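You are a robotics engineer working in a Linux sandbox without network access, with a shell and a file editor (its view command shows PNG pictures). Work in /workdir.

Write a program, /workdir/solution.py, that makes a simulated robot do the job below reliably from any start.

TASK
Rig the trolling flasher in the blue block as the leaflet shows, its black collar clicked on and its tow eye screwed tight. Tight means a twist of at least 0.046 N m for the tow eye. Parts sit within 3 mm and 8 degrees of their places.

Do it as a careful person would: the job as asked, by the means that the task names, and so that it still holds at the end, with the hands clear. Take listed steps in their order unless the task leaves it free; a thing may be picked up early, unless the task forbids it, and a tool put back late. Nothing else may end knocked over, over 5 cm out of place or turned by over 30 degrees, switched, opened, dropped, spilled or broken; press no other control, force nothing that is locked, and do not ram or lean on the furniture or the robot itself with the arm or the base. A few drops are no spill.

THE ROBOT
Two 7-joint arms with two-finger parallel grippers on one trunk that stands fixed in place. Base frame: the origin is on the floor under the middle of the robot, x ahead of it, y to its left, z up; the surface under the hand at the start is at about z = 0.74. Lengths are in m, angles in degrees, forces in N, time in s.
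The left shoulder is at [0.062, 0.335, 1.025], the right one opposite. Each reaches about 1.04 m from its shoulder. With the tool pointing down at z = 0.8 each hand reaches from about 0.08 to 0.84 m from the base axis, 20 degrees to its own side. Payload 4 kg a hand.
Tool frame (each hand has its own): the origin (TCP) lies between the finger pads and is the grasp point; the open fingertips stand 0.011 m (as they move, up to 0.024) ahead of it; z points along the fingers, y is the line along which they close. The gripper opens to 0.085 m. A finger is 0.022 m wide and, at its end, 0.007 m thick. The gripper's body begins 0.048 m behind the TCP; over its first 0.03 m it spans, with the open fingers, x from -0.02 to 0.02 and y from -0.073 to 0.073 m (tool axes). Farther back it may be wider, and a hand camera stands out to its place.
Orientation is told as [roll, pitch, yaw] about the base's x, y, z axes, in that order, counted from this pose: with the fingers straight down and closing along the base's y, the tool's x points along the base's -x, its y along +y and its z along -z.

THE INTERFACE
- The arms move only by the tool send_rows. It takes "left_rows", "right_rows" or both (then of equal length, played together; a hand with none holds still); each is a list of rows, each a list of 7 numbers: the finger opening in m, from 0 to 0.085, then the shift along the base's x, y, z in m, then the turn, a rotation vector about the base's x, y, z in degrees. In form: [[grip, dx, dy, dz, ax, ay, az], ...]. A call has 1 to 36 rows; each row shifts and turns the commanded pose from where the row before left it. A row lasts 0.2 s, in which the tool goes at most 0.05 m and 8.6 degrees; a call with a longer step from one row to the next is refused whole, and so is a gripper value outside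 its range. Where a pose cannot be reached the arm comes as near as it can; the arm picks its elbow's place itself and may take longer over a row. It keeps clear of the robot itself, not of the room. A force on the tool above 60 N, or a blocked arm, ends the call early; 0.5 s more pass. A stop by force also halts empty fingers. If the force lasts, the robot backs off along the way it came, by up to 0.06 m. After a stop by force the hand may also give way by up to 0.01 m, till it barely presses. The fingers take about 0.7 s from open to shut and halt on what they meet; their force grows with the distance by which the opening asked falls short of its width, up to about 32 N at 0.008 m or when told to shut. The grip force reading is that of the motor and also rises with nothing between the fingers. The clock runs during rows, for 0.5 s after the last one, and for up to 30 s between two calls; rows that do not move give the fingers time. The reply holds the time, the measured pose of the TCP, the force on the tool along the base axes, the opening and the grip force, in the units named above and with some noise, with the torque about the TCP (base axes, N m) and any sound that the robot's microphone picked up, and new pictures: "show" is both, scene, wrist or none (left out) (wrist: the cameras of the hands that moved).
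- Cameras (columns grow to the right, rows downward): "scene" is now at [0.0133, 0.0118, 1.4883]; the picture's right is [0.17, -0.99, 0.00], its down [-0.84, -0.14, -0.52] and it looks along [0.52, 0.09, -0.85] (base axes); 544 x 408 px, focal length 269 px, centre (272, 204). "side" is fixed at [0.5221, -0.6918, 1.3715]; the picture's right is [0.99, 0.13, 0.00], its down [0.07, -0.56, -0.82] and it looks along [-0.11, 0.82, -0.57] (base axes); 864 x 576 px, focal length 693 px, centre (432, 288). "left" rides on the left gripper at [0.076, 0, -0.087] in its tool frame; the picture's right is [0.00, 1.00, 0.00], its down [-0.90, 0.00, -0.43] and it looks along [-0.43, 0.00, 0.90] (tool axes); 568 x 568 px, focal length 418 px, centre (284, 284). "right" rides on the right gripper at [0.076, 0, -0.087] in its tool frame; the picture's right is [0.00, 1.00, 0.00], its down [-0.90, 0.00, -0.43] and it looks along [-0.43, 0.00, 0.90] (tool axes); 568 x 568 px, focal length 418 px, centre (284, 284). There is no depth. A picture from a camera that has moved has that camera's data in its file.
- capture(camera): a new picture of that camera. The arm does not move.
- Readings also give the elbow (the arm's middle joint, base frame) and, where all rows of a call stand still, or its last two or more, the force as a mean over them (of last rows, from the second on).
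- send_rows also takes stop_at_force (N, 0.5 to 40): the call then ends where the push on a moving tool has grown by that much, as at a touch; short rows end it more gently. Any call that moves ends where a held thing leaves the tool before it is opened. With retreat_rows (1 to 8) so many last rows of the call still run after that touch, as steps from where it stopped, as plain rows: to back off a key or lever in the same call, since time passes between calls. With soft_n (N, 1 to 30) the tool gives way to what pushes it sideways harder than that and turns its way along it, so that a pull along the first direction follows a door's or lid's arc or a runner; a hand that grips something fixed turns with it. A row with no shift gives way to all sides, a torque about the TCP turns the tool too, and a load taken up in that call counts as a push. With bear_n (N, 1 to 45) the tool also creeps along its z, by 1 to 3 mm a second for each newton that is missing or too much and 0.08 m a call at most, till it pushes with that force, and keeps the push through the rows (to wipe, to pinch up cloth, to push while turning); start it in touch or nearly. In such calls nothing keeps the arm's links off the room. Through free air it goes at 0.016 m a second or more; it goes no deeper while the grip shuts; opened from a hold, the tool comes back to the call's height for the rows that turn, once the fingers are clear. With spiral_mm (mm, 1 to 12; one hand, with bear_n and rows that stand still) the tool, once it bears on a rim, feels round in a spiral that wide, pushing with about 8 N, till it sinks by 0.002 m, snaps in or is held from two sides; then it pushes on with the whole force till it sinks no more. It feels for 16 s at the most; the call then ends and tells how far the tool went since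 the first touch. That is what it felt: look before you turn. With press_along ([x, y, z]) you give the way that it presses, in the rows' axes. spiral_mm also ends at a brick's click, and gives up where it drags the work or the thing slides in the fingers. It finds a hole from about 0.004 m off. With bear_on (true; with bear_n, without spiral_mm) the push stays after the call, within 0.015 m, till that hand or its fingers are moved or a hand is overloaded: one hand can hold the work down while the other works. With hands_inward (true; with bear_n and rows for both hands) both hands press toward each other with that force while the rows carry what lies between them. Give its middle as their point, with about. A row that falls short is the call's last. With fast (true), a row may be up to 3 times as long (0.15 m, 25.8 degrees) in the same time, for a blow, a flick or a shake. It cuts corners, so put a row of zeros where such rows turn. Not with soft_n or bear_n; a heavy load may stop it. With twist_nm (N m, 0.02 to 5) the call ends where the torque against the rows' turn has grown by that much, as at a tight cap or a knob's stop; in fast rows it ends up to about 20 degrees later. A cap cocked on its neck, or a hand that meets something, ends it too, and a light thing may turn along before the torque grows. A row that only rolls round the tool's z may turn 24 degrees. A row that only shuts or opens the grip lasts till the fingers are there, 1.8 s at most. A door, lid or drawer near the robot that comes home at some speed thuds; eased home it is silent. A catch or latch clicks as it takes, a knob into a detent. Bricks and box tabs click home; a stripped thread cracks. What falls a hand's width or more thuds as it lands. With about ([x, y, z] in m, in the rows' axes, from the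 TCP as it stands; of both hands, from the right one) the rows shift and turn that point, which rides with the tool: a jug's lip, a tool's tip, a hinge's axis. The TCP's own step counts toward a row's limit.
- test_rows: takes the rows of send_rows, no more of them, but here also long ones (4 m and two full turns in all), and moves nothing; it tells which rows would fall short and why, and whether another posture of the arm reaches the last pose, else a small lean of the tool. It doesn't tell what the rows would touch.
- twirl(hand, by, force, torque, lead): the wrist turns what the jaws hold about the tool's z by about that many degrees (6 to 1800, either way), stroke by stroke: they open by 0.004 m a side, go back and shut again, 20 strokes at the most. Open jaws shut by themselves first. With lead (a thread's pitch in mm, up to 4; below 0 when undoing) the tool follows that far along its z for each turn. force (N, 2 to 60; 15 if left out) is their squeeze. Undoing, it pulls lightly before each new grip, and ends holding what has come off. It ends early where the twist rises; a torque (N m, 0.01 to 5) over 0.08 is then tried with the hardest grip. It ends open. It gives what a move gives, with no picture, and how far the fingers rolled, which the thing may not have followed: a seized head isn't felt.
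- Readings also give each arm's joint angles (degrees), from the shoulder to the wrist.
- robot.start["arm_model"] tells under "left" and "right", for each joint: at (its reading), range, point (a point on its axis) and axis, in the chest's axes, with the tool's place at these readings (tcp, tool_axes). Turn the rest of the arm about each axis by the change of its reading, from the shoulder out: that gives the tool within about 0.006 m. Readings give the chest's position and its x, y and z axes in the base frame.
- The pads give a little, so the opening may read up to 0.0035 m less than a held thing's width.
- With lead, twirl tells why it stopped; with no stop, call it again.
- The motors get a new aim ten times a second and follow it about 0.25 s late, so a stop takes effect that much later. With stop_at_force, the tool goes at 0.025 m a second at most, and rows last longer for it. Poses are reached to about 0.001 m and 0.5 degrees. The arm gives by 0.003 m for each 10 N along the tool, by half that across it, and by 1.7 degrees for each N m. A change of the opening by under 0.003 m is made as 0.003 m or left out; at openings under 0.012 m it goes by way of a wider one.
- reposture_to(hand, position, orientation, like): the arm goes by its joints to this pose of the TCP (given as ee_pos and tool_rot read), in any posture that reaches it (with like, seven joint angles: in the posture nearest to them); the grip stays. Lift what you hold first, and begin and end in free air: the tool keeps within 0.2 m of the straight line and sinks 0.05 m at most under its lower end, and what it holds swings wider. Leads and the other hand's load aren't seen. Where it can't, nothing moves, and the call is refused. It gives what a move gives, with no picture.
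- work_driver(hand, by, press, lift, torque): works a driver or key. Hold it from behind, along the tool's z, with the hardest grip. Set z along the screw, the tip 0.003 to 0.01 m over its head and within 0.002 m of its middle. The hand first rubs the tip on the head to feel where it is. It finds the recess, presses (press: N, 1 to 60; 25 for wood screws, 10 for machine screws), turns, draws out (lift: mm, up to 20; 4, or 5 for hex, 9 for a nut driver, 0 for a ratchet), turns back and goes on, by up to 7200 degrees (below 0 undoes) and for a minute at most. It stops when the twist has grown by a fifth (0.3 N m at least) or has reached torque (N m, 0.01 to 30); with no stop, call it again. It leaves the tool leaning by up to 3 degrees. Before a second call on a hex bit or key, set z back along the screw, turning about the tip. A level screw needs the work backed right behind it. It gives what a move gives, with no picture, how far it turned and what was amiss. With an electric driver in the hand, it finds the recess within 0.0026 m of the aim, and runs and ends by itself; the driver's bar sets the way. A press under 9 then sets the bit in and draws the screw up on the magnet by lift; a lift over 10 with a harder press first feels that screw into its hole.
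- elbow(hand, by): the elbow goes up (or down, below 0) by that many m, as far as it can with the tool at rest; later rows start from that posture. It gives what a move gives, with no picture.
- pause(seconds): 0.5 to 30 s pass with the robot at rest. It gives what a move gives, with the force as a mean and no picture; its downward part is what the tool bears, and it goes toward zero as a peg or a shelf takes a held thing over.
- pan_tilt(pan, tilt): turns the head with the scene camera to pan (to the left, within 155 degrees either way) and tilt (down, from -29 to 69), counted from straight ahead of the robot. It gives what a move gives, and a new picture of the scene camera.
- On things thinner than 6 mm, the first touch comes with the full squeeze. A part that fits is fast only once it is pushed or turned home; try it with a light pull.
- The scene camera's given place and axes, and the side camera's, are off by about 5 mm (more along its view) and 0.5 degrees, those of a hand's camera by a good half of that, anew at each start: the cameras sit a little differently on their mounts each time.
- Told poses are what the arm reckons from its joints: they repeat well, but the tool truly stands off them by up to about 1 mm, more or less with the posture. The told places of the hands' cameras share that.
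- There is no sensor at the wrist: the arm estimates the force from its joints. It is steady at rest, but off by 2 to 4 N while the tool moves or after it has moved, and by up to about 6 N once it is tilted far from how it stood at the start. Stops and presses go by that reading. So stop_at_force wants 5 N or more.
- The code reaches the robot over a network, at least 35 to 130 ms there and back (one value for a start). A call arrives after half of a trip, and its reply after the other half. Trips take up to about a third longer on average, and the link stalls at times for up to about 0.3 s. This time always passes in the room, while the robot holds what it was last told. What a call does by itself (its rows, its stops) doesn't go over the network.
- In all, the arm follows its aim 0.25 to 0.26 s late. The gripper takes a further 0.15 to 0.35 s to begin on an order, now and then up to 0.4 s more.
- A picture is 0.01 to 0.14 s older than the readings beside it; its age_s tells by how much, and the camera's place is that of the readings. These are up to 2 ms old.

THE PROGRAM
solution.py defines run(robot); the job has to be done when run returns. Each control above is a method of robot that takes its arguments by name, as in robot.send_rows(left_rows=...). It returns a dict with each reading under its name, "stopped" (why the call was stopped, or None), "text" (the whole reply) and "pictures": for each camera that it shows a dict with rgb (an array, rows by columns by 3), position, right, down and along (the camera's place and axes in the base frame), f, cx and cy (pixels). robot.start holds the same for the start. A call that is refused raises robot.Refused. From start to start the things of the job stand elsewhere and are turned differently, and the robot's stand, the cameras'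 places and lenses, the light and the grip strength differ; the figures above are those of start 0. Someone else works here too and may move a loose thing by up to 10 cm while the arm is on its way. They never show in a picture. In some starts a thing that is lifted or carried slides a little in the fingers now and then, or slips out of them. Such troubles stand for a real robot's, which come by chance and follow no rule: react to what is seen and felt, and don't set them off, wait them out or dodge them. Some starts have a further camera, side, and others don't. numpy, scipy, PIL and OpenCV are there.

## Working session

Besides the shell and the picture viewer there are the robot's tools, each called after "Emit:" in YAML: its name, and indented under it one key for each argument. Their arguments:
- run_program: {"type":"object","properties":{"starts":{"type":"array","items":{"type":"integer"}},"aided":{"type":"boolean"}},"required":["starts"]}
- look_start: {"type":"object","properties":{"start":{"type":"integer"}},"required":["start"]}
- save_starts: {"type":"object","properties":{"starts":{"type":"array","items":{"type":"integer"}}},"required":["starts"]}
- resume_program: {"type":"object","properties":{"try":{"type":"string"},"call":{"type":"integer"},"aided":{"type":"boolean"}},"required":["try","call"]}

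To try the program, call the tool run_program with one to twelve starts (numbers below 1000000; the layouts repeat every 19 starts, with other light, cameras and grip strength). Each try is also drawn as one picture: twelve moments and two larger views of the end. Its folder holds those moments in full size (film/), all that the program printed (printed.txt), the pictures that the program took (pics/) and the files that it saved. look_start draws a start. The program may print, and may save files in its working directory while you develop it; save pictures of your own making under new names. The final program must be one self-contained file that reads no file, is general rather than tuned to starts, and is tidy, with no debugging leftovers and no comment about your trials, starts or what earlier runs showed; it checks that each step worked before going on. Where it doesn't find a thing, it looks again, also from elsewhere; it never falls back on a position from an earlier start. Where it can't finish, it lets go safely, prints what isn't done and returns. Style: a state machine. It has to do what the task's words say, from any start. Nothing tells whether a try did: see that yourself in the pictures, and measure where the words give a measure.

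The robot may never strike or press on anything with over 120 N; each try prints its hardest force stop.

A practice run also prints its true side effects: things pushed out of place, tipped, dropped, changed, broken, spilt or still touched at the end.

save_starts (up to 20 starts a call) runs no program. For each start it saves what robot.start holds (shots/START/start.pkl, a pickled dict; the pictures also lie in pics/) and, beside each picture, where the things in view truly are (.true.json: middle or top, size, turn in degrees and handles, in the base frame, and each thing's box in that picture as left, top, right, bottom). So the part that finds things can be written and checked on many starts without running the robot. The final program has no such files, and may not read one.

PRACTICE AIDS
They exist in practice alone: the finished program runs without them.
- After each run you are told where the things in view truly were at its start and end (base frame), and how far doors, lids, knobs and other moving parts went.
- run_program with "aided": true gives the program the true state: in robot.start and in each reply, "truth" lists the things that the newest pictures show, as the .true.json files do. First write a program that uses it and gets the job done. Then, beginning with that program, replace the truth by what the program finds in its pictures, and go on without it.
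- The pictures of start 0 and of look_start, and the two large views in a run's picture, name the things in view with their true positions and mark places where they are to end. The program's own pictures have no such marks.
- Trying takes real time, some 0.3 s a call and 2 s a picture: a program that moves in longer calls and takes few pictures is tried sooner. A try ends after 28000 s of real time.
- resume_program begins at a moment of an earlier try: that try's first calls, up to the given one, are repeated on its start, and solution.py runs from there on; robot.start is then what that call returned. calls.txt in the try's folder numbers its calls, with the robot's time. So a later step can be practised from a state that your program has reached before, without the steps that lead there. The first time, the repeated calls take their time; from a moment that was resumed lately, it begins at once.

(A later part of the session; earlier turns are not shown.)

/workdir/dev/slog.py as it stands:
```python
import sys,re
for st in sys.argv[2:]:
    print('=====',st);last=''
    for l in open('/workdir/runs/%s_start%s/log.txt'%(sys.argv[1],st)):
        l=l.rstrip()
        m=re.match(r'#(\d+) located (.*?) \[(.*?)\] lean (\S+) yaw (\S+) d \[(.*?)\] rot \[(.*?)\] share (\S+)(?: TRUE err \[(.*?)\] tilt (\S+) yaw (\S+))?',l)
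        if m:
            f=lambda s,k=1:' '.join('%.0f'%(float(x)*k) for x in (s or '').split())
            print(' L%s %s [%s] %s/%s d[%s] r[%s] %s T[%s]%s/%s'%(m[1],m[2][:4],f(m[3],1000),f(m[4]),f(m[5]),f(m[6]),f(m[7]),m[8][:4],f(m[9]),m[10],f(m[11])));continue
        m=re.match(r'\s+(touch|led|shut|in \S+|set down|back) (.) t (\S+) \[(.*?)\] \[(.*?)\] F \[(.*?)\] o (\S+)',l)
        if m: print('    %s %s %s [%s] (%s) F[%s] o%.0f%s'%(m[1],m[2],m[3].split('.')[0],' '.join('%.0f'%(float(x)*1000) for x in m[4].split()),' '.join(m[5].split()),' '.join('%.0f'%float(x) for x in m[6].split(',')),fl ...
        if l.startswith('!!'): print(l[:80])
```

Emit:
run_program:
  starts: [220,221,222,223,224,225,226,227,228,229]

```text
start 220: the program ran to its end; ended at 904 s after 344 calls; force stops 0; side effects: none; picture: runs/045_start220/film.png
truly, at the start (base frame, m): keel weight middle [0.472, 0.139, 0.766], turned -98.0 degrees; green rig bead middle [0.435, 0.232, 0.763], turned -30.0 degrees; star bush middle [0.472, 0.072, 0.767], turned 102.0 degrees; disc star middle [0.54, 0.2, 0.779], turned -90.0 degrees; red rig bead middle [0.341, 0.012, 0.763], turned -132.0 degrees; leaf carrier middle [0.317, -0.078, 0.768], turned -48.0 degrees; core tube middle [0.575, -0.215, 0.783], turned -90.0 degrees; rotor leaf middle [0.561, -0.275, 0.804], turned 0.0 degrees; rotor leaf middle [0.561, -0.32, 0.804], turned 0.0 degrees; rotor leaf middle [0.561, -0.365, 0.804], turned 0.0 degrees; rotor leaf middle [0.561, -0.41, 0.804], turned 0.0 degrees; leaf hood middle [0.469, -0.372, 0.767], turned -37.0 degrees; red rig bead middle [0.539, -0.211, 0.763], turned 55.0 degrees; nose cone middle [0.39, -0.31, 0.766], turned -90.0 degrees; green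 rig bead middle [0.455, -0.291, 0.763], turned -14.0 degrees; flasher shaft middle [0.45, -0.076, 0.772], turned 0.0 degrees
truly, at the end (base frame, m): keel weight middle [0.472, 0.139, 0.766], turned -98.0 degrees; green rig bead middle [0.435, 0.232, 0.763], turned -30.0 degrees; star bush middle [0.472, 0.072, 0.767], turned 102.0 degrees; disc star middle [0.54, 0.2, 0.779], turned -90.0 degrees; red rig bead middle [0.341, 0.012, 0.763], turned -132.0 degrees; leaf carrier middle [0.316, -0.077, 0.768], turned -48.0 degrees; core tube middle [0.575, -0.215, 0.783], turned -90.0 degrees; rotor leaf middle [0.561, -0.275, 0.804], turned 0.0 degrees; rotor leaf middle [0.561, -0.32, 0.804], turned 0.0 degrees; rotor leaf middle [0.561, -0.365, 0.804], turned 0.0 degrees; rotor leaf middle [0.499, -0.44, 0.759], turned 13.0 degrees; leaf hood middle [0.469, -0.372, 0.767], turned -37.0 degrees; red rig bead middle [0.539, -0.211, 0.763], turned 55.0 degrees; nose cone middle [0.39, -0.31, 0.766], turned -90.0 degrees; green rig bead middle [0.455, -0.291, 0.763], turned -14.0 degrees; flasher shaft middle [0.45, -0.076, 0.772], turned 0.0 degrees
DROP leaf [0.006 0.05  0.01 ] t 88.8
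Step 1: dropped on purpose.
Step 1: the leaf does not come to lie as it should.
Step 1: the leaf is not where it was.
Not done: shaft, keel weight, green bead, star bush, disc star, collar, red bead, leaf carrier, core tube, leaf, leaf, leaf, leaf, leaf hood, red bead, nose cone, green bead, tow eye, setting the star and the rotor square, standing the shaft plumb.

start 221: the program ran to its end; ended at 859 s after 292 calls; force stops 0; side effects: none; picture: runs/045_start221/film.png
truly, at the start (base frame, m): keel weight middle [0.566, 0.413, 0.766], turned 47.0 degrees; green rig bead middle [0.408, 0.301, 0.763], turned 24.0 degrees; star bush middle [0.306, 0.334, 0.767], turned -34.0 degrees; disc star middle [0.49, 0.35, 0.779], turned -90.0 degrees; red rig bead middle [0.511, 0.435, 0.763], turned -141.0 degrees; leaf carrier middle [0.331, 0.427, 0.775], turned 113.0 degrees; core tube middle [0.525, -0.065, 0.783], turned -90.0 degrees; rotor leaf middle [0.511, -0.125, 0.804], turned 0.0 degrees; rotor leaf middle [0.511, -0.17, 0.804], turned 0.0 degrees; rotor leaf middle [0.511, -0.215, 0.804], turned 0.0 degrees; rotor leaf middle [0.511, -0.26, 0.804], turned 0.0 degrees; leaf hood middle [0.424, -0.276, 0.767], turned 106.0 degrees; red rig bead middle [0.558, 0.057, 0.763], turned 2.0 degrees; nose cone middle [0.34, -0.16, 0.766], turned -90.0 degrees; green rig bead middle [0.407, -0.135, 0.763], turned -104.0 degrees; flasher shaft middle [0.4, 0.074, 0.772], turned 0.0 degrees
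truly, at the end (base frame, m): green rig bead middle [0.408, 0.301, 0.763], turned 24.0 degrees; star bush middle [0.306, 0.334, 0.767], turned -34.0 degrees; disc star middle [0.49, 0.35, 0.779], turned -89.0 degrees; red rig bead middle [0.511, 0.435, 0.763], turned -141.0 degrees; leaf carrier middle [0.331, 0.427, 0.775], turned 113.0 degrees; core tube middle [0.525, -0.065, 0.783], turned -90.0 degrees; rotor leaf middle [0.511, -0.125, 0.804], turned 0.0 degrees; rotor leaf middle [0.511, -0.17, 0.804], turned 0.0 degrees; rotor leaf middle [0.511, -0.215, 0.804], turned 0.0 degrees; rotor leaf middle [0.51, -0.26, 0.804], turned 0.0 degrees; leaf hood middle [0.424, -0.276, 0.767], turned 106.0 degrees; red rig bead middle [0.558, 0.057, 0.763], turned 2.0 degrees; nose cone middle [0.34, -0.16, 0.766], turned -90.0 degrees; green rig bead middle [0.407, -0.135, 0.763], turned -104.0 degrees; flasher shaft middle [0.4, 0.074, 0.772], turned 0.0 degrees; star collar middle [0.294, 0.195, 0.762], turned 169.0 degrees
DROP leaf [-0.006  0.189  0.041] t 93.7
Step 1: dropped on purpose.
Step 1: the leaf does not come to lie as it should.
EXPERIMENT leaf RECOVERED t 834.5
Not done: shaft, keel weight, green bead, star bush, disc star, collar, red bead, leaf carrier, core tube, leaf, leaf, leaf, leaf, leaf hood, red bead, nose cone, green bead, tow eye, setting the star and the rotor square, standing the shaft plumb.

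start 222: the program ran to its end; ended at 901 s after 276 calls; force stops 0; side effects: none; picture: runs/045_start222/film.png
truly, at the start (base frame, m): keel weight middle [0.241, -0.06, 0.766], turned 90.0 degrees; green rig bead middle [0.354, 0.208, 0.763], turned -58.0 degrees; star bush middle [0.317, 0.305, 0.767], turned -23.0 degrees; disc star middle [0.44, 0.25, 0.779], turned -90.0 degrees; red rig bead middle [0.279, 0.257, 0.763], turned -71.0 degrees; leaf carrier middle [0.424, 0.107, 0.775], turned -170.0 degrees; core tube middle [0.475, -0.165, 0.783], turned -90.0 degrees; rotor leaf middle [0.461, -0.225, 0.804], turned 0.0 degrees; rotor leaf middle [0.461, -0.27, 0.804], turned 0.0 degrees; rotor leaf middle [0.461, -0.315, 0.804], turned 0.0 degrees; rotor leaf middle [0.461, -0.36, 0.804], turned 0.0 degrees; leaf hood middle [0.378, -0.38, 0.767], turned 101.0 degrees; red rig bead middle [0.522, -0.12, 0.763], turned -64.0 degrees; nose cone middle [0.29, -0.26, 0.765], turned -90.0 degrees; green rig bead middle [0.503, -0.076, 0.763], turned 164.0 degrees; flasher shaft middle [0.35, -0.026, 0.772], turned 0.0 degrees
truly, at the end (base frame, m): keel weight middle [0.241, -0.06, 0.766], turned 90.0 degrees; green rig bead middle [0.354, 0.208, 0.763], turned -58.0 degrees; star bush middle [0.317, 0.305, 0.767], turned -23.0 degrees; disc star middle [0.44, 0.25, 0.779], turned -90.0 degrees; red rig bead middle [0.279, 0.257, 0.763], turned -71.0 degrees; leaf carrier middle [0.424, 0.107, 0.775], turned -170.0 degrees; core tube middle [0.475, -0.165, 0.783], turned -90.0 degrees; rotor leaf middle [0.459, -0.225, 0.804], turned 0.0 degrees; rotor leaf middle [0.461, -0.27, 0.804], turned 0.0 degrees; rotor leaf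 middle [0.461, -0.315, 0.804], turned 0.0 degrees; rotor leaf middle [0.491, -0.216, 0.761], turned -156.0 degrees; leaf hood middle [0.378, -0.38, 0.767], turned 101.0 degrees; red rig bead middle [0.522, -0.12, 0.763], turned -64.0 degrees; nose cone middle [0.29, -0.26, 0.766], turned -90.0 degrees; green rig bead middle [0.503, -0.076, 0.763], turned 164.0 degrees; flasher shaft middle [0.35, -0.026, 0.772], turned 0.0 degrees
DROP leaf [-0.028  0.193  0.015] t 103.2
Step 1: dropped on purpose.
Not done: shaft, keel weight, green bead, star bush, disc star, collar, red bead, leaf carrier, core tube, leaf, leaf, leaf, leaf, leaf hood, red bead, nose cone, green bead, tow eye, setting the star and the rotor square, standing the shaft plumb.

start 223: the program ran to its end; ended at 650 s after 223 calls; force stops 0; side effects: none; picture: runs/045_start223/film.png
truly, at the start (base frame, m): keel weight middle [0.253, -0.231, 0.766], turned 121.0 degrees; green rig bead middle [0.383, -0.007, 0.763], turned 78.0 degrees; star bush middle [0.317, 0.333, 0.75], turned -68.0 degrees; disc star middle [0.44, 0.2, 0.779], turned -90.0 degrees; red rig bead middle [0.371, 0.218, 0.763], turned 6.0 degrees; leaf carrier middle [0.488, 0.071, 0.775], turned 38.0 degrees; core tube middle [0.475, -0.215, 0.783], turned -90.0 degrees; rotor leaf middle [0.461, -0.275, 0.804], turned 0.0 degrees; rotor leaf middle [0.461, -0.32, 0.804], turned 0.0 degrees; rotor leaf middle [0.461, -0.365, 0.804], turned 0.0 degrees; rotor leaf middle [0.461, -0.41, 0.804], turned 0.0 degrees; leaf hood middle [0.251, -0.392, 0.767], turned -112.0 degrees; red rig bead middle [0.499, -0.024, 0.763], turned 148.0 degrees; nose cone middle [0.29, -0.31, 0.765], turned -90.0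 degrees; green rig bead middle [0.288, -0.031, 0.763], turned 137.0 degrees; flasher shaft middle [0.35, -0.076, 0.772], turned 0.0 degrees
truly, at the end (base frame, m): keel weight middle [0.253, -0.231, 0.766], turned 121.0 degrees; green rig bead middle [0.383, -0.007, 0.763], turned 78.0 degrees; star bush middle [0.317, 0.333, 0.75], turned -68.0 degrees; disc star middle [0.44, 0.2, 0.779], turned -90.0 degrees; red rig bead middle [0.371, 0.218, 0.763], turned 6.0 degrees; leaf carrier middle [0.488, 0.071, 0.775], turned 38.0 degrees; core tube middle [0.475, -0.215, 0.783], turned -90.0 degrees; rotor leaf middle [0.461, -0.275, 0.804], turned 0.0 degrees; rotor leaf middle [0.461, -0.32, 0.804], turned 0.0 degrees; rotor leaf middle [0.46, -0.364, 0.804], turned 0.0 degrees; rotor leaf middle [0.493, -0.556, 0.741], turned -21.0 degrees; leaf hood middle [0.251, -0.392, 0.767], turned -112.0 degrees; red rig bead middle [0.499, -0.024, 0.763], turned 148.0 degrees; nose cone middle [0.29, -0.31, 0.766], turned -90.0 degrees; green rig bead middle [0.288, -0.031, 0.763], turned 137.0 degrees; flasher shaft middle [0.35, -0.076, 0.772], turned 0.0 degrees
DROP leaf [0.    0.021 0.049] t 97.3
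Step 1: dropped on purpose.
Step 1: the leaf is not where it was.
Step 1: there is no way to take the leaf.
Step 1: there is no way to take the leaf.
Step 1: there is no way to take the leaf.
Step 1: there is no way to take the leaf.
EXPERIMENT leaf GIVEN UP t 645.3
Not done: shaft, keel weight, green bead, star bush, disc star, collar, red bead, leaf carrier, core tube, leaf, leaf, leaf, leaf, leaf hood, red bead, nose cone, green bead, tow eye, setting the star and the rotor square, standing the shaft plumb.

start 224: the program ran to its end; ended at 848 s after 332 calls; force stops 0; side effects: none; picture: runs/045_start224/film.png
truly, at the start (base frame, m): keel weight middle [0.416, 0.287, 0.766], turned -103.0 degrees; green rig bead middle [0.39, 0.156, 0.763], turned 115.0 degrees; star bush middle [0.49, 0.182, 0.767], turned 59.0 degrees; disc star middle [0.59, 0.2, 0.779], turned -90.0 degrees; red rig bead middle [0.499, 0.073, 0.763], turned 25.0 degrees; leaf carrier middle [0.591, 0.023, 0.775], turned -177.0 degrees; core tube middle [0.625, -0.215, 0.783], turned -90.0 degrees; rotor leaf middle [0.611, -0.275, 0.804], turned 0.0 degrees; rotor leaf middle [0.611, -0.32, 0.804], turned 0.0 degrees; rotor leaf middle [0.611, -0.365, 0.804], turned 0.0 degrees; rotor leaf middle [0.611, -0.41, 0.804], turned 0.0 degrees; leaf hood middle [0.405, -0.151, 0.767], turned 51.0 degrees; red rig bead middle [0.513, -0.311, 0.763], turned 116.0 degrees; nose cone middle [0.44, -0.31, 0.766], turned -90.0 degrees; green rig bead middle [0.663, -0.173, 0.763], turned -137.0 degrees; flasher shaft middle [0.5, -0.076, 0.772], turned 0.0 degrees
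truly, at the end (base frame, m): keel weight middle [0.416, 0.287, 0.766], turned -103.0 degrees; green rig bead middle [0.39, 0.156, 0.763], turned 115.0 degrees; star bush middle [0.49, 0.182, 0.767], turned 59.0 degrees; disc star middle [0.59, 0.2, 0.779], turned -90.0 degrees; red rig bead middle [0.499, 0.073, 0.763], turned 25.0 degrees; leaf carrier middle [0.591, 0.023, 0.775], turned -177.0 degrees; core tube middle [0.625, -0.215, 0.783], turned -90.0 degrees; rotor leaf middle [0.611, -0.275, 0.804], turned 0.0 degrees; rotor leaf middle [0.611, -0.32, 0.804], turned 0.0 degrees; rotor leaf middle [0.611, -0.365, 0.804], turned 0.0 degrees; rotor leaf middle [0.641, -0.381, 0.761], turned -55.0 degrees; leaf hood middle [0.405, -0.151, 0.767], turned 51.0 degrees; red rig bead middle [0.513, -0.311, 0.763], turned 116.0 degrees; nose cone middle [0.44, -0.31, 0.766], turned -90.0 degrees; green rig bead middle [0.663, -0.173, 0.763], turned -137.0 degrees; flasher shaft middle [0.5, -0.076, 0.772], turned 0.0 degrees
DROP leaf [-0.036  0.025  0.06 ] t 86.1
Step 1: dropped on purpose.
Step 1: the leaf is not where it was.
Step 1: the leaf does not come to lie as it should.
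Not done: shaft, keel weight, green bead, star bush, disc star, collar, red bead, leaf carrier, core tube, leaf, leaf, leaf, leaf, leaf hood, red bead, nose cone, green bead, tow eye, setting the star and the rotor square, standing the shaft plumb.

start 225: the program ran to its end; ended at 633 s after 201 calls; force stops 0; side effects: none; picture: runs/045_start225/film.png
truly, at the start (base frame, m): keel weight middle [0.249, -0.055, 0.766], turned -79.0 degrees; green rig bead middle [0.228, 0.305, 0.745], turned 165.0 degrees; star bush middle [0.319, 0.203, 0.767], turned 94.0 degrees; disc star middle [0.44, 0.25, 0.779], turned -90.0 degrees; red rig bead middle [0.336, 0.32, 0.763], turned -47.0 degrees; leaf carrier middle [0.455, 0.115, 0.775], turned -90.0 degrees; core tube middle [0.475, -0.165, 0.783], turned -90.0 degrees; rotor leaf middle [0.461, -0.225, 0.804], turned 0.0 degrees; rotor leaf middle [0.461, -0.27, 0.804], turned 0.0 degrees; rotor leaf middle [0.461, -0.315, 0.804], turned 0.0 degrees; rotor leaf middle [0.461, -0.36, 0.804], turned 0.0 degrees; leaf hood middle [0.229, -0.181, 0.765], turned -178.0 degrees; red rig bead middle [0.296, -0.04, 0.763], turned 15.0 degrees; nose cone middle [0.29, -0.26, 0.765], turned -90.0 degrees; green rig bead middle [0.417, -0.267, 0.763], turned -54.0 degrees; flasher shaft middle [0.35, -0.026, 0.772], turned 0.0 degrees
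truly, at the end (base frame, m): keel weight middle [0.249, -0.055, 0.766], turned -79.0 degrees; green rig bead middle [0.228, 0.305, 0.745], turned 165.0 degrees; star bush middle [0.319, 0.203, 0.767], turned 94.0 degrees; disc star middle [0.44, 0.25, 0.779], turned -90.0 degrees; red rig bead middle [0.336, 0.32, 0.763], turned -47.0 degrees; leaf carrier middle [0.455, 0.115, 0.775], turned -90.0 degrees; core tube middle [0.475, -0.165, 0.783], turned -90.0 degrees; rotor leaf middle [0.461, -0.225, 0.804], turned 0.0 degrees; rotor leaf middle [0.461, -0.27, 0.804], turned 0.0 degrees; rotor leaf middle [0.461, -0.315, 0.804], turned 0.0 degrees; rotor leaf middle [0.46, -0.36, 0.804], turned 1.0 degrees; leaf hood middle [0.216, -0.181, 0.76], turned -178.0 degrees; red rig bead middle [0.296, -0.04, 0.763], turned 15.0 degrees; nose cone middle [0.29, -0.26, 0.766], turned -90.0 degrees; green rig bead middle [0.417, -0.267, 0.763], turned -54.0 degrees; flasher shaft middle [0.35, -0.026, 0.772], turned 0.0 degrees
DROP leaf [-0.022  0.013  0.067] t 100.7
Step 1: dropped on purpose.
EXPERIMENT leaf RECOVERED t 613.0
Not done: shaft, keel weight, green bead, star bush, disc star, collar, red bead, leaf carrier, core tube, leaf, leaf, leaf, leaf, leaf hood, red bead, nose cone, green bead, tow eye, setting the star and the rotor square, standing the shaft plumb.

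start 226: the program ran to its end; ended at 502 s after 179 calls; force stops 0; side effects: none; picture: runs/045_start226/film.png
truly, at the start (base frame, m): keel weight middle [0.291, 0.105, 0.766], turned 102.0 degrees; green rig bead middle [0.31, 0.16, 0.763], turned -54.0 degrees; star bush middle [0.29, 0.016, 0.767], turned 121.0 degrees; disc star middle [0.49, 0.3, 0.779], turned -90.0 degrees; red rig bead middle [0.399, 0.346, 0.763], turned 119.0 degrees; leaf carrier middle [0.289, 0.23, 0.775], turned 89.0 degrees; core tube middle [0.525, -0.115, 0.783], turned -90.0 degrees; rotor leaf middle [0.511, -0.175, 0.804], turned 0.0 degrees; rotor leaf middle [0.511, -0.22, 0.804], turned 0.0 degrees; rotor leaf middle [0.511, -0.265, 0.804], turned 0.0 degrees; rotor leaf middle [0.511, -0.31, 0.804], turned 0.0 degrees; leaf hood middle [0.336, -0.326, 0.767], turned -80.0 degrees; red rig bead middle [0.557, -0.221, 0.763], turned 8.0 degrees; nose cone middle [0.34, -0.21, 0.765], turned -90.0 degrees; green rig bead middle [0.562, 0.005, 0.763], turned -148.0 degrees; flasher shaft middle [0.4, 0.024, 0.772], turned 0.0 degrees
truly, at the end (base frame, m): keel weight middle [0.291, 0.105, 0.766], turned 102.0 degrees; green rig bead middle [0.31, 0.16, 0.763], turned -54.0 degrees; star bush middle [0.29, 0.016, 0.767], turned 121.0 degrees; disc star middle [0.49, 0.3, 0.779], turned -90.0 degrees; red rig bead middle [0.399, 0.346, 0.763], turned 119.0 degrees; leaf carrier middle [0.289, 0.23, 0.775], turned 89.0 degrees; core tube middle [0.525, -0.115, 0.783], turned -90.0 degrees; rotor leaf middle [0.511, -0.175, 0.804], turned 0.0 degrees; rotor leaf middle [0.511, -0.22, 0.804], turned 0.0 degrees; rotor leaf middle [0.511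, -0.265, 0.804], turned 0.0 degrees; rotor leaf middle [0.668, -0.209, 0.741], turned 159.0 degrees; leaf hood middle [0.336, -0.326, 0.767], turned -80.0 degrees; red rig bead middle [0.557, -0.221, 0.763], turned 8.0 degrees; nose cone middle [0.34, -0.21, 0.766], turned -90.0 degrees; green rig bead middle [0.562, 0.005, 0.763], turned -148.0 degrees; flasher shaft middle [0.4, 0.024, 0.772], turned 0.0 degrees
DROP leaf [0.006 0.124 0.078] t 101.3
Step 1: dropped on purpose.
Step 1: the leaf is not where it was.
Step 1: there is no way to take the leaf.
Step 1: there is no way to take the leaf.
Step 1: there is no way to take the leaf.
Step 1: there is no way to take the leaf.
EXPERIMENT leaf GIVEN UP t 497.3
Not done: shaft, keel weight, green bead, star bush, disc star, collar, red bead, leaf carrier, core tube, leaf, leaf, leaf, leaf, leaf hood, red bead, nose cone, green bead, tow eye, setting the star and the rotor square, standing the shaft plumb.

start 227: the program ran to its end; ended at 518 s after 177 calls; force stops 0; side effects: none; picture: runs/045_start227/film.png
truly, at the start (base frame, m): keel weight middle [0.317, 0.431, 0.766], turned -28.0 degrees; green rig bead middle [0.294, 0.319, 0.763], turned 123.0 degrees; star bush middle [0.348, 0.219, 0.767], turned 19.0 degrees; disc star middle [0.49, 0.35, 0.779], turned -90.0 degrees; red rig bead middle [0.388, 0.353, 0.763], turned -158.0 degrees; leaf carrier middle [0.542, 0.227, 0.775], turned -117.0 degrees; core tube middle [0.525, -0.065, 0.783], turned -90.0 degrees; rotor leaf middle [0.511, -0.125, 0.804], turned 0.0 degrees; rotor leaf middle [0.511, -0.17, 0.804], turned 0.0 degrees; rotor leaf middle [0.511, -0.215, 0.804], turned 0.0 degrees; rotor leaf middle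 [0.511, -0.26, 0.804], turned 0.0 degrees; leaf hood middle [0.312, -0.271, 0.767], turned 89.0 degrees; red rig bead middle [0.412, -0.063, 0.763], turned -78.0 degrees; nose cone middle [0.34, -0.16, 0.766], turned -90.0 degrees; green rig bead middle [0.471, -0.092, 0.763], turned -45.0 degrees; flasher shaft middle [0.4, 0.074, 0.772], turned 0.0 degrees
truly, at the end (base frame, m): keel weight middle [0.317, 0.431, 0.766], turned -28.0 degrees; green rig bead middle [0.294, 0.319, 0.763], turned 123.0 degrees; star bush middle [0.348, 0.219, 0.767], turned 19.0 degrees; disc star middle [0.49, 0.35, 0.779], turned -90.0 degrees; red rig bead middle [0.388, 0.353, 0.763], turned -158.0 degrees; leaf carrier middle [0.542, 0.227, 0.775], turned -117.0 degrees; core tube middle [0.525, -0.065, 0.783], turned -90.0 degrees; rotor leaf middle [0.511, -0.125, 0.804], turned 0.0 degrees; rotor leaf middle [0.511, -0.17, 0.804], turned 0.0 degrees; rotor leaf middle [0.511, -0.215, 0.804], turned 0.0 degrees; rotor leaf middle [0.559, -0.001, 0.759], turned 88.0 degrees; leaf hood middle [0.312, -0.271, 0.767], turned 89.0 degrees; red rig bead middle [0.412, -0.063, 0.763], turned -78.0 degrees; nose cone middle [0.34, -0.16, 0.766], turned -90.0 degrees; green rig bead middle [0.471, -0.092, 0.763], turned -45.0 degrees; flasher shaft middle [0.4, 0.074, 0.772], turned 0.0 degrees
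DROP leaf [0.014 0.047 0.01 ] t 94.4
Step 1: dropped on purpose.
EXPERIMENT leaf fell back t 138.0
Step 1: the leaf slipped from the fingers.
Not done: shaft, keel weight, green bead, star bush, disc star, collar, red bead, leaf carrier, core tube, leaf, leaf, leaf, leaf, leaf hood, red bead, nose cone, green bead, tow eye, setting the star and the rotor square, standing the shaft plumb.

start 228: the program ran to its end; ended at 884 s after 280 calls; force stops 0; side effects: none; picture: runs/045_start228/film.png
truly, at the start (base frame, m): keel weight middle [0.462, 0.298, 0.766], turned -41.0 degrees; green rig bead middle [0.574, 0.446, 0.746], turned -15.0 degrees; star bush middle [0.433, 0.359, 0.767], turned -77.0 degrees; disc star middle [0.54, 0.35, 0.779], turned -90.0 degrees; red rig bead middle [0.397, 0.446, 0.746], turned -178.0 degrees; leaf carrier middle [0.536, 0.213, 0.775], turned -64.0 degrees; core tube middle [0.575, -0.065, 0.783], turned -90.0 degrees; rotor leaf middle [0.561, -0.125, 0.804], turned 0.0 degrees; rotor leaf middle [0.561, -0.17, 0.804], turned 0.0 degrees; rotor leaf middle [0.561, -0.215, 0.804], turned 0.0 degrees; rotor leaf middle [0.561, -0.26, 0.804], turned 0.0 degrees; leaf hood middle [0.34, 0.059, 0.767], turned -125.0 degrees; red rig bead middle [0.416, -0.028, 0.763], turned 78.0 degrees; nose cone middle [0.39, -0.16, 0.766], turned -90.0 degrees; green rig bead middle [0.619, -0.07, 0.763], turned 88.0 degrees; flasher shaft middle [0.45, 0.074, 0.772], turned 0.0 degrees
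truly, at the end (base frame, m): keel weight middle [0.462, 0.298, 0.766], turned -41.0 degrees; green rig bead middle [0.574, 0.446, 0.746], turned -15.0 degrees; star bush middle [0.433, 0.359, 0.767], turned -77.0 degrees; disc star middle [0.54, 0.35, 0.779], turned -90.0 degrees; red rig bead middle [0.397, 0.446, 0.746], turned -178.0 degrees; leaf carrier middle [0.536, 0.213, 0.775], turned -64.0 degrees; core tube middle [0.575, -0.065, 0.783], turned -90.0 degrees; rotor leaf middle [0.561, -0.125, 0.804], turned 0.0 degrees; rotor leaf middle [0.561, -0.17, 0.804], turned 0.0 degrees; rotor leaf middle [0.561, -0.215, 0.804], turned 0.0 degrees; rotor leaf middle [0.592, -0.199, 0.762], turned 84.0 degrees; leaf hood middle [0.34, 0.059, 0.767], turned -125.0 degrees; red rig bead middle [0.416, -0.028, 0.763], turned 78.0 degrees; nose cone middle [0.39, -0.16, 0.766], turned -90.0 degrees; green rig bead middle [0.619, -0.07, 0.763], turned 88.0 degrees; flasher shaft middle [0.45, 0.074, 0.772], turned 0.0 degrees
DROP leaf [-0.039  0.055  0.085] t 86.9
Step 1: dropped on purpose.
Step 1: the leaf is not where it was.
Step 1: the leaf does not come to lie as it should.
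Step 1: the leaf is not where it was.
Step 1: the leaf is not where it was.
Not done: shaft, keel weight, green bead, star bush, disc star, collar, red bead, leaf carrier, core tube, leaf, leaf, leaf, leaf, leaf hood, red bead, nose cone, green bead, tow eye, setting the star and the rotor square, standing the shaft plumb.

start 229: the program ran to its end; ended at 418 s after 172 calls; force stops 0; side effects: none; picture: runs/045_start229/film.png
truly, at the start (base frame, m): keel weight middle [0.464, 0.27, 0.766], turned 75.0 degrees; green rig bead middle [0.551, 0.4, 0.745], turned 19.0 degrees; star bush middle [0.391, 0.238, 0.767], turned 97.0 degrees; disc star middle [0.54, 0.3, 0.779], turned -90.0 degrees; red rig bead middle [0.358, 0.023, 0.763], turned 0.0 degrees; leaf carrier middle [0.563, 0.12, 0.775], turned -177.0 degrees; core tube middle [0.575, -0.115, 0.783], turned -90.0 degrees; rotor leaf middle [0.561, -0.175, 0.804], turned 0.0 degrees; rotor leaf middle [0.561, -0.22, 0.804], turned 0.0 degrees; rotor leaf middle [0.561, -0.265, 0.804], turned 0.0 degrees; rotor leaf middle [0.561, -0.31, 0.804], turned 0.0 degrees; leaf hood middle [0.423, -0.33, 0.767], turned -134.0 degrees; red rig bead middle [0.648, -0.238, 0.745], turned -165.0 degrees; nose cone middle [0.39, -0.21, 0.766], turned -90.0 degrees; green rig bead middle [0.406, -0.022, 0.763], turned -86.0 degrees; flasher shaft middle [0.45, 0.024, 0.772], turned 0.0 degrees
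truly, at the end (base frame, m): keel weight middle [0.464, 0.27, 0.766], turned 75.0 degrees; star bush middle [0.391, 0.238, 0.767], turned 97.0 degrees; disc star middle [0.54, 0.3, 0.779], turned -90.0 degrees; red rig bead middle [0.358, 0.023, 0.763], turned 0.0 degrees; leaf carrier middle [0.563, 0.12, 0.775], turned -177.0 degrees; core tube middle [0.575, -0.115, 0.783], turned -90.0 degrees; rotor leaf middle [0.561, -0.175, 0.804], turned 0.0 degrees; rotor leaf middle [0.561, -0.22, 0.804], turned 0.0 degrees; rotor leaf middle [0.561, -0.265, 0.804], turned 0.0 degrees; rotor leaf middle [0.676, -0.311, 0.741], turned 88.0 degrees; leaf hood middle [0.423, -0.33, 0.767], turned -134.0 degrees; red rig bead middle [0.648, -0.238, 0.745], turned -165.0 degrees; nose cone middle [0.39, -0.21, 0.766], turned -90.0 degrees; green rig bead middle [0.406, -0.022, 0.763], turned -86.0 degrees; flasher shaft middle [0.45, 0.024, 0.772], turned 0.0 degrees; star collar middle [0.344, 0.363, 0.762], turned -139.0 degrees
DROP leaf [0.002 0.012 0.045] t 85.5
Step 1: dropped on purpose.
Step 1: there is no way to take the leaf.
Step 1: there is no way to take the leaf.
Step 1: there is no way to take the leaf.
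Step 1: there is no way to take the leaf.
Step 1: there is no way to take the leaf.
EXPERIMENT leaf GIVEN UP t 413.1
Not done: shaft, keel weight, green bead, star bush, disc star, collar, red bead, leaf carrier, core tube, leaf, leaf, leaf, leaf, leaf hood, red bead, nose cone, green bead, tow eye, setting the star and the rotor square, standing the shaft plumb.
```

```bash
cd /workdir; cp dev/bak/final_045pre.py solution.py; python3 dev/slog.py 045 220 222 223 224 226 227 228 229 | cut -c1-2600
```

```text
===== 220
 L021 leaf [559 -412 834] 1/1 d[-0 -1 -1] r[0 -0 1] 0.75 T[]None/
    shut r 81 [560 -412 852] (1 -8) F[-0 2 -2] o1
!! DROP leaf [0.006 0.05  0.01 ] t 88.8
!! Step 1: dropped on purpose.
 L041 leaf [602 -303 760] 90/104 d[-55 -11 2] r[-36 176 -0] 0.61 T[]None/
    touch r 173 [632 -296 783] (0 0) F[-1 -0 1] o0
    led r 178 [623 -258 782] (0 0) F[-1 -3 8] o0
 L043 leaf [646 -252 758] 90/100 d[53 10 0] r[-37 176 -0] 0.66 T[]None/
    touch r 210 [617 -257 783] (0 0) F[-1 0 -0] o0
    led r 214 [618 -221 783] (0 0) F[-0 -5 8] o0
 L045 leaf [645 -214 759] 90/98 d[-0 -2 1] r[-0 0 -1] 0.86 T[]None/
    touch r 249 [616 -218 783] (0 0) F[-3 0 1] o0
    led r 252 [625 -218 782] (0 0) F[-4 -0 8] o0
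 L047 leaf [654 -214 760] 90/98 d[-2 -0 2] r[-0 0 -0] 0.83 T[]None/
    touch r 283 [624 -218 782] (0 -1) F[-0 -0 2] o0
    led r 288 [606 -170 782] (0 0) F[-1 -3 8] o0
    led r 290 [612 -147 783] (0 0) F[-5 -3 8] o0
 L049 leaf [642 -143 759] 90/96 d[-1 1 1] r[-0 0 -2] 0.72 T[]None/
    touch r 325 [612 -146 779] (41 0) F[2 -2 3] o50
    led r 332 [612 -144 778] (95 0) F[-2 2 5] o51
    led r 337 [614 -149 779] (145 0) F[-0 -1 4] o50
    led r 342 [612 -146 780] (-165 0) F[1 0 3] o50
    led r 345 [612 -146 780] (-132 0) F[0 -0 5] o50
 L070 leaf [585 -116 759] 90/-128 d[0 -1 0] r[0 0 -1] 0.82 T[]None/
    touch r 438 [609 -134 783] (0 0) F[-1 0 0] o0
    led r 440 [610 -143 782] (0 0) F[-2 3 6] o0
 L072 leaf [585 -126 760] 90/-128 d[-0 -0 2] r[0 -0 -0] 0.78 T[]None/
    touch r 469 [608 -145 779] (-4 0) F[0 1 -1] o50
    led r 476 [609 -145 779] (48 0) F[-3 -1 5] o50
 L092 leaf [577 -146 760] 90/-92 d[-2 -0 2] r[0 0 -2] 0.85 T[]None/
    touch r 544 [580 -146 783] (0 0) F[-3 -0 2] o0
    led r 549 [622 -145 783] (0 0) F[-4 0 7] o0
 L094 leaf [620 -145 765] 70/-92 d[-1 0 2] r[1 1 -0] 0.78 T[]None/
!! Step 1: the leaf does not come to lie as it should.
 L113 leaf [620 -145 765] 70/-92 d[-0 -0 0] r[-0 -0 0] 0.79 T[]None/
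    shut r 634 [653 -147 770] (-2 10) F[-1 -0 -1] o30
    in 17.0 r 651 [559 -428 823] (-89 -57) F[1 -0 1] o30
    in 16.7 r 661 [560 -429 822] (-89 -57) F[0 -1 2] o30
    in 16.7 r 672 [559 -427 822] (-89 -57) F[-0 -0 -0] o30
    in -2.2 r 683 [559 -431 803] (-89 -57) F[1 -1 3] o30
 L115 leaf [560 -412 834] 1/178 d[1 -1 -0] r[1 1 -3] 0.32 T[]None/
!! Step 1: the leaf is not where it was.
 L134 leaf [478 -422 760] 90/82 d[0 1 -0] r[178 -27 0] 0.82 T[]None/
    touch r 775 [507 -426 786] (0 0) F[-1 -0 1] o0
    led r 778 [500 -445 783] (0 0) F[-0 4 6] o0
 L136 leaf [477 -429 760] 90/80 d[9 13 2] r[0 0 -1] 0.86 T[]None/
 L137 leaf [476 -429 759] 90/81 d[-1 -0 -1] r[-0 0 1] 0.86 T[]None/
    touch r 818 [505 -433 783] (0 -1) F[-2 -0 -1] o0
    led r 820 [498 -442 782] (0 0) F[1 3 8] o0
 L139 leaf [467 -440 759] 90/81 d[1 -1 1] r[0 0 -0] 0.86 T[]None/
    touch r 852 [496 -444 778] (-44 0) F[-1 0 0] o50
    led r 858 [497 -445 780] (-95 0) F[-2 0 5] o50
    led r 862 [496 -444 780] (-138 0) F[0 1 3] o50
!! Not done: shaft, keel weight, green bead, star bush, disc star, collar, red b
===== 222
 L021 leaf [459 -361 834] 0/3 d[0 1 -0] r[-0 -0 3] 0.76 T[]None/
    shut r 95 [460 -360 851] (3 -8) F[-1 0 0] o2
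!! DROP leaf [-0.028  0.193  0.015] t 103.2
!! Step 1: dropped on purpose.
 L041 leaf [504 -245 760] 98/-156 d[24 -56 0] r[-158 -67 12] 0.79 T[]None/
    touch r 199 [514 -196 784] (0 12) F[-1 1 0] o0
    led r 203 [523 -231 784] (0 12) F[-2 4 5] o0
 L060 leaf [504 -245 759] 100/-157 d[24 -57 -1] r[-156 -65 11] 0.77 T[]None/
    touch r 302 [512 -192 784] (0 12) F[-0 -0 0] o0
    led r 306 [521 -227 784] (0 12) F[-1 2 4] o0
 L079 leaf [505 -245 762] 96/-156 d[25 -56 2] r[-160 -69 13] 0.79 T[]None/
    touch r 400 [514 -196 784] (0 12) F[-1 -0 -0] o0
    led r 405 [525 -235 784] (0 12) F[-2 2 4] o0
 L098 leaf [504 -245 759] 99/-156 d[24 -57 -2] r[-157 -66 14] 0.77 T[]None/
    touch r 509 [514 -196 784] (0 12) F[0 0 1] o0
    led r 513 [522 -231 784] (0 12) F[-0 3 2] o0
 L117 leaf [504 -245 761] 97/-156 d[25 -56 1] r[-158 -68 14] 0.79 T[]None/
    touch r 620 [514 -196 784] (0 12) F[-1 1 1] o0
    led r 625 [523 -234 784] (0 12) F[-3 3 5] o0
 L136 leaf [504 -245 761] 97/-156 d[24 -56 2] r[-159 -67 14] 0.80 T[]None/
    touch r 716 [514 -196 784] (0 12) F[-1 0 1] o0
    led r 720 [523 -235 784] (0 12) F[-1 4 3] o0
 L155 leaf [504 -245 761] 100/-157 d[24 -56 1] r[-157 -66 10] 0.79 T[]None/
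    touch r 820 [513 -192 784] (0 12) F[-1 1 1] o0
    led r 823 [522 -225 784] (0 12) F[-2 3 5] o0
!! Not done: shaft, keel weight, green bead, star bush, disc star, collar, red b
===== 223
 L021 leaf [459 -411 834] 1/1 d[0 -0 -1] r[0 -0 2] 0.68 T[]None/
    shut r 93 [460 -411 852] (1 -8) F[0 3 2] o1
!! DROP leaf [0.    0.021 0.049] t 97.3
!! Step 1: dropped on purpose.
 L041 leaf [584 -365 743] 108/-86 d[58 5 -18] r[14 -179 6] 0.78 T[]None/
 L042 leaf [586 -365 745] 108/-88 d[1 -0 2] r[4 -0 -2] 0.78 T[]None/
    shut r 201 [564 -369 769] (3 -24) F[2 1 2] o29
    in 17.2 r 220 [460 -427 822] (91 84) F[0 -2 2] o29
    in 17.3 r 225 [460 -426 822] (91 84) F[2 -1 2] o29
    in 9.3 r 231 [459 -429 815] (91 84) F[2 -2 3] o29
    in 9.7 r 240 [460 -428 815] (90 84) F[1 2 3] o29
    in 17.2 r 250 [459 -430 822] (90 84) F[2 -2 1] o29
    in 16.9 r 260 [460 -428 822] (91 84) F[0 -1 4] o29
    in -2.0 r 268 [460 -431 803] (90 84) F[0 -5 4] o29
 L044 leaf [462 -409 834] 1/-0 d[3 2 -0] r[-1 0 -1] 0.41 T[]None/
!! Step 1: the leaf is not where it was.
 L063 leaf [472 -474 754] 79/-15 d[22 2 -46] r[-62 100 56] 0.78 T[]None/
 L064 leaf [502 -527 742] 90/-20 d[30 -53 -12] r[-12 -0 -4] 0.84 T[]None/
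 L065 leaf [502 -528 740] 90/-21 d[-0 -2 -2] r[0 -0 -1] 0.81 T[]None/
!! Step 1: there is no way to take the leaf.
 L084 leaf [502 -528 740] 90/-21 d[-0 1 -0] r[0 -0 0] 0.58 T[]None/
!! Step 1: there is no way to take the leaf.
 L103 leaf [502 -528 740] 90/-21 d[-0 -0 -0] r[0 -0 -0] 0.71 T[]None/
!! Step 1: there is no way to take the leaf.
 L122 leaf [502 -528 740] 90/-21 d[-0 0 -0] r[-0 0 0] 0.72 T[]None/
!! Step 1: there is no way to take the leaf.
!! EXPERIMENT leaf GIVEN UP t 645.3
!! Not done: shaft, keel weight, green bead, star bush, disc star, collar, red b
===== 224
 L021 leaf [610 -410 834] 1/0 d[-0 -0 -1] r[-0 -1 0] 0.74 T[]None/
    shut r 82 [611 -410 851] (0 -8) F[-1 0 -1] o1
!! DROP leaf [-0.036  0.025  0.06 ] t 86.1
!! Step 1: dropped on purpose.
 L041 leaf [667 -364 756] 101/-62 d[0 1 -5] r[-159 -82 17] 0.79 T[]None/
    touch r 161 [646 -410 784] (-30 12) F[-1 -1 -1] o0
    led r 165 [677 -379 784] (-30 12) F[-5 -2 5] o0
 L060 leaf [667 -364 756] 99/-63 d[-0 -0 -4] r[-159 -82 13] 0.77 T[]None/
    touch r 255 [641 -384 788] (-90 -38) F[0 -1 -0] o0
    led r 260 [672 -409 784] (-90 -38) F[1 6 7] o0
    led r 264 [633 -465 784] (-90 -38) F[4 3 8] o0
    led r 268 [581 -468 784] (-90 -38) F[6 -3 9] o0
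    led r 271 [548 -448 784] (-90 -38) F[-0 -8 9] o0
 L062 leaf [527 -468 739] 95/141 d[-50 -43 -19] r[91 26 -24] 0.28 T[]None/
!! Step 1: the leaf is not where it was.
 L081 leaf [666 -364 761] 93/-56 d[0 -1 1] r[-147 -104 5] 0.75 T[]None/
    touch r 363 [647 -412 784] (-30 12) F[-1 -1 0] o0
    led r 367 [675 -383 784] (-30 12) F[-3 -3 4] o0
 L100 leaf [666 -364 760] 90/-56 d[0 -1 -0] r[148 103 -0] 0.79 T[]None/
    touch r 441 [647 -411 784] (-30 12) F[-2 0 -2] o0
    led r 445 [675 -382 784] (-30 12) F[-5 -2 7] o0
 L119 leaf [666 -363 760] 90/-56 d[0 -1 -1] r[147 103 -0] 0.80 T[]None/
    touch r 524 [646 -411 784] (-30 12) F[-2 0 1] o0
    led r 529 [675 -382 784] (-30 12) F[-2 -0 5] o0
 L138 leaf [666 -363 760] 90/-56 d[0 -1 -1] r[-147 -104 0] 0.79 T[]None/
    touch r 598 [647 -411 784] (-30 12) F[0 -1 2] o0
    led r 603 [675 -384 784] (-30 12) F[-3 -4 6] o0
 L157 leaf [666 -363 760] 90/-56 d[0 -1 -0] r[147 104 -0] 0.78 T[]None/
    touch r 678 [647 -412 784] (-30 12) F[-2 0 -1] o0
    led r 682 [675 -383 784] (-30 12) F[-3 -2 4] o0
 L176 leaf [666 -364 761] 94/-55 d[0 -1 1] r[145 102 -6] 0.78 T[]None/
    touch r 759 [647 -411 784] (-30 12) F[-2 -2 -1] o0
    led r 763 [675 -383 784] (-30 12) F[-4 -4 4] o0
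!! Step 1: the leaf does not come to lie as it should.
!! Not done: shaft, keel weight, green bead, star bush, disc star, collar, red b
===== 226
 L021 leaf [508 -310 834] 0/2 d[-0 -0 -1] r[0 -0 1] 0.64 T[]None/
    shut r 94 [509 -310 851] (2 -8) F[-1 1 1] o1
!! DROP leaf [0.006 0.124 0.078] t 101.3
!! Step 1: dropped on purpose.
 L041 leaf [692 -132 766] 81/96 d[34 44 6] r[80 -125 -5] 0.21 T[]None/
!! Step 1: the leaf is not where it was.
 L060 leaf [656 -237 740] 90/159 d[-34 -61 -2] r[-157 89 -0] 0.90 T[]None/
!! Step 1: there is no way to take the leaf.
 L079 leaf [656 -236 740] 90/159 d[0 0 -0] r[0 -0 0] 0.89 T[]None/
!! Step 1: there is no way to take the leaf.
 L098 leaf [656 -236 740] 90/159 d[-0 -0 0] r[0 0 -0] 0.90 T[]None/
!! Step 1: there is no way to take the leaf.
 L117 leaf [656 -236 740] 90/159 d[-0 0 -0] r[0 -0 0] 0.89 T[]None/
!! Step 1: there is no way to take the leaf.
!! EXPERIMENT leaf GIVEN UP t 497.3
!! Not done: shaft, keel weight, green bead, star bush, disc star, collar, red b
===== 227
 L021 leaf [509 -261 834] 1/1 d[0 -0 -1] r[0 -1 2] 0.72 T[]None/
    shut r 91 [511 -261 851] (0 -7) F[1 1 2] o1
!! DROP leaf [0.014 0.047 0.01 ] t 94.4
!! Step 1: dropped on purpose.
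!! EXPERIMENT leaf fell back t 138.0
 L041 leaf [508 -263 834] 2/0 d[0 -2 1] r[2 -0 0] 0.75 T[]None/
    shut r 182 [509 -263 851] (0 -7) F[-0 1 2] o1
!! Step 1: the leaf slipped from the fingers.
 L061 leaf [474 -14 759] 90/-29 d[-0 -0 -1] r[-88 -157 -0] 0.82 T[]None/
    touch r 287 [460 -39 782] (-60 0) F[1 -0 2] o0
    led r 293 [508 -30 782] (-60 0) F[-2 -3 9] o0
    led r 297 [559 20 782] (-60 0) F[-2 -3 9] o0
 L063 leaf [573 46 759] 90/-30 d[-0 -0 1] r[-0 0 -1] 0.81 T[]None/
    touch r 331 [558 20 782] (0 0) F[0 1 2] o0
    led r 334 [559 2 782] (0 0) F[0 3 8] o0
 L065 leaf [573 26 759] 90/-30 d[-0 -0 1] r[-0 0 0] 0.84 T[]None/
    touch r 368 [558 -0 778] (-85 0) F[2 -0 2] o50
    led r 375 [558 0 779] (-35 0) F[-0 1 5] o50
    led r 380 [558 -1 779] (15 0) F[0 1 5] o50
    led r 383 [558 0 779] (48 0) F[1 -0 4] o50
 L085 leaf [532 12 759] 90/66 d[4 13 1] r[0 0 -24] 0.84 T[]None/
    touch r 456 [560 1 778] (12 0) F[-1 -1 -0] o50
    led r 461 [560 -1 778] (48 0) F[1 -1 3] o50
!! Not done: shaft, keel weight, green bead, star bush, disc star, collar, red b
===== 228
 L021 leaf [559 -259 834] 0/4 d[0 1 -0] r[-0 -0 3] 0.74 T[]None/
    shut r 82 [560 -259 852] (4 -8) F[0 -2 1] o1
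!! DROP leaf [-0.039  0.055  0.085] t 86.9
!! Step 1: dropped on purpose.
 L041 leaf [616 -202 760] 90/75 d[58 -13 2] r[-0 0 178] 0.84 T[]None/
    touch r 189 [593 -197 788] (-30 -38) F[-0 -1 -0] o0
    led r 192 [612 -204 786] (-30 -38) F[-0 2 7] o0
 L043 leaf [617 -201 761] 90/75 d[-19 10 3] r[0 -0 -0] 0.80 T[]None/
 L044 leaf [617 -202 760] 90/75 d[-0 -0 -1] r[-0 0 0] 0.84 T[]None/
    touch r 258 [594 -197 788] (-30 -38) F[1 -0 0] o0
    led r 261 [612 -204 786] (-30 -38) F[-2 2 8] o0
 L046 leaf [617 -202 761] 95/76 d[-19 10 3] r[-0 5 0] 0.79 T[]None/
 L047 leaf [617 -202 761] 94/76 d[-0 0 1] r[1 -1 0] 0.83 T[]None/
    touch r 318 [594 -204 786] (120 50) F[1 -0 1] o0
    led r 323 [624 -239 782] (120 50) F[1 4 8] o0
    led r 327 [623 -296 782] (120 50) F[0 2 7] o0
    led r 331 [587 -318 782] (120 49) F[5 -2 9] o0
    led r 335 [533 -314 782] (120 50) F[4 -0 7] o0
 L049 leaf [454 -308 781] 76/59 d[-102 4 23] r[-37 -137 -83] 0.44 T[]None/
!! Step 1: the leaf is not where it was.
 L068 leaf [618 -202 759] 90/78 d[61 -12 1] r[-0 -0 -179] 0.84 T[]None/
    touch r 449 [594 -199 788] (-30 -38) F[0 -2 1] o0
    led r 452 [612 -206 786] (-30 -38) F[-1 1 7] o0
 L070 leaf [618 -202 761] 94/78 d[-19 10 3] r[-0 5 0] 0.78 T[]None/
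 L071 leaf [618 -202 762] 94/78 d[-1 -0 1] r[2 -1 0] 0.84 T[]None/
    touch r 517 [594 -199 788] (-30 -38) F[2 -1 1] o0
    led r 520 [613 -207 786] (-30 -38) F[-1 2 9] o0
 L073 leaf [619 -203 762] 95/79 d[-19 10 4] r[-2 5 -0] 0.76 T[]None/
 L074 leaf [618 -203 761] 93/78 d[-1 0 -1] r[3 -2 -0] 0.83 T[]None/
    touch r 585 [595 -200 788] (-30 -38) F[0 -0 1] o0
    led r 588 [614 -206 786] (-30 -39) F[-1 3 7] o0
!! Step 1: the leaf does not come to lie as it should.
 L094 leaf [619 -203 761] 90/78 d[-20 10 3] r[0 0 -0] 0.82 T[]None/
 L095 leaf [619 -203 760] 90/79 d[0 0 -0] r[-0 -0 0] 0.83 T[]None/
    touch r 678 [595 -207 786] (120 50) F[1 0 2] o0
    led r 683 [626 -243 782] (120 50) F[2 3 6] o0
    led r 687 [626 -297 782] (120 50) F[2 4 6] o0
    led r 691 [578 -320 782] (120 50) F[7 -2 9] o0
    led r 695 [524 -309 782] (120 50) F[5 -5 9] o0
 L097 leaf [471 -312 771] 84/76 d[-78 -9 13] r[-24 -147 -84] 0.35 T[]None/
!! Step 1: the leaf is not where it was.
 L116 leaf [620 -203 761] 90/75 d[60 -17 2] r[-0 -0 -177] 0.82 T[]None/
    touch r 795 [591 -195 788] (0 -25) F[2 -1 1] o0
    led r 800 [622 -230 784] (0 -25) F[1 4 9] o0
    led r 804 [621 -285 784] (0 -25) F[2 4 9] o0
    led r 808 [585 -310 784] (0 -24) F[6 -2 10] o0
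    led r 811 [531 -306 784] (0 -25) F[7 -1 8] o0
 L118 leaf [474 -319 755] 90/90 d[-86 -7 -3] r[-90 11 12] 0.42 T[]None/
!! Step 1: the leaf is not where it was.
!! Not done: shaft, keel weight, green bead, star bush, disc star, collar, red b
===== 229
 L021 leaf [560 -311 834] 1/1 d[1 -1 -1] r[1 -1 3] 0.66 T[]None/
    shut r 81 [561 -311 851] (1 -7) F[2 1 0] o1
!! DROP leaf [0.002 0.012 0.045] t 85.5
!! Step 1: dropped on purpose.
 L041 leaf [705 -312 742] 90/88 d[69 -19 -3] r[-64 -60 -76] 0.89 T[]None/
 L042 leaf [705 -312 742] 90/88 d[0 -0 -0] r[0 0 0] 0.86 T[]None/
!! Step 1: there is no way to take the leaf.
 L061 leaf [705 -312 741] 90/88 d[-0 0 -0] r[0 0 0] 0.84 T[]None/
!! Step 1: there is no way to take the leaf.
 L080 leaf [705 -312 741] 90/88 d[-0 0 0] r[0 -0 0] 0.83 T[]None/
!! Step 1: there is no way to take the leaf.
 L099 leaf [705 -312 741] 90/88 d[0 -0 -0] r[-0 0 0] 0.81 T[]None/
!! Step 1: there is no way to take the leaf.
 L118 leaf [705 -312 742] 90/88 d[0 0 1] r[-0 -0 -0] 0.87 T[]None/
!! Step 1: there is no way to take the leaf.
!! EXPERIMENT leaf GIVEN UP t 413.1
!! Not done: shaft, keel weight, green bead, star bush, disc star, collar, red b
```

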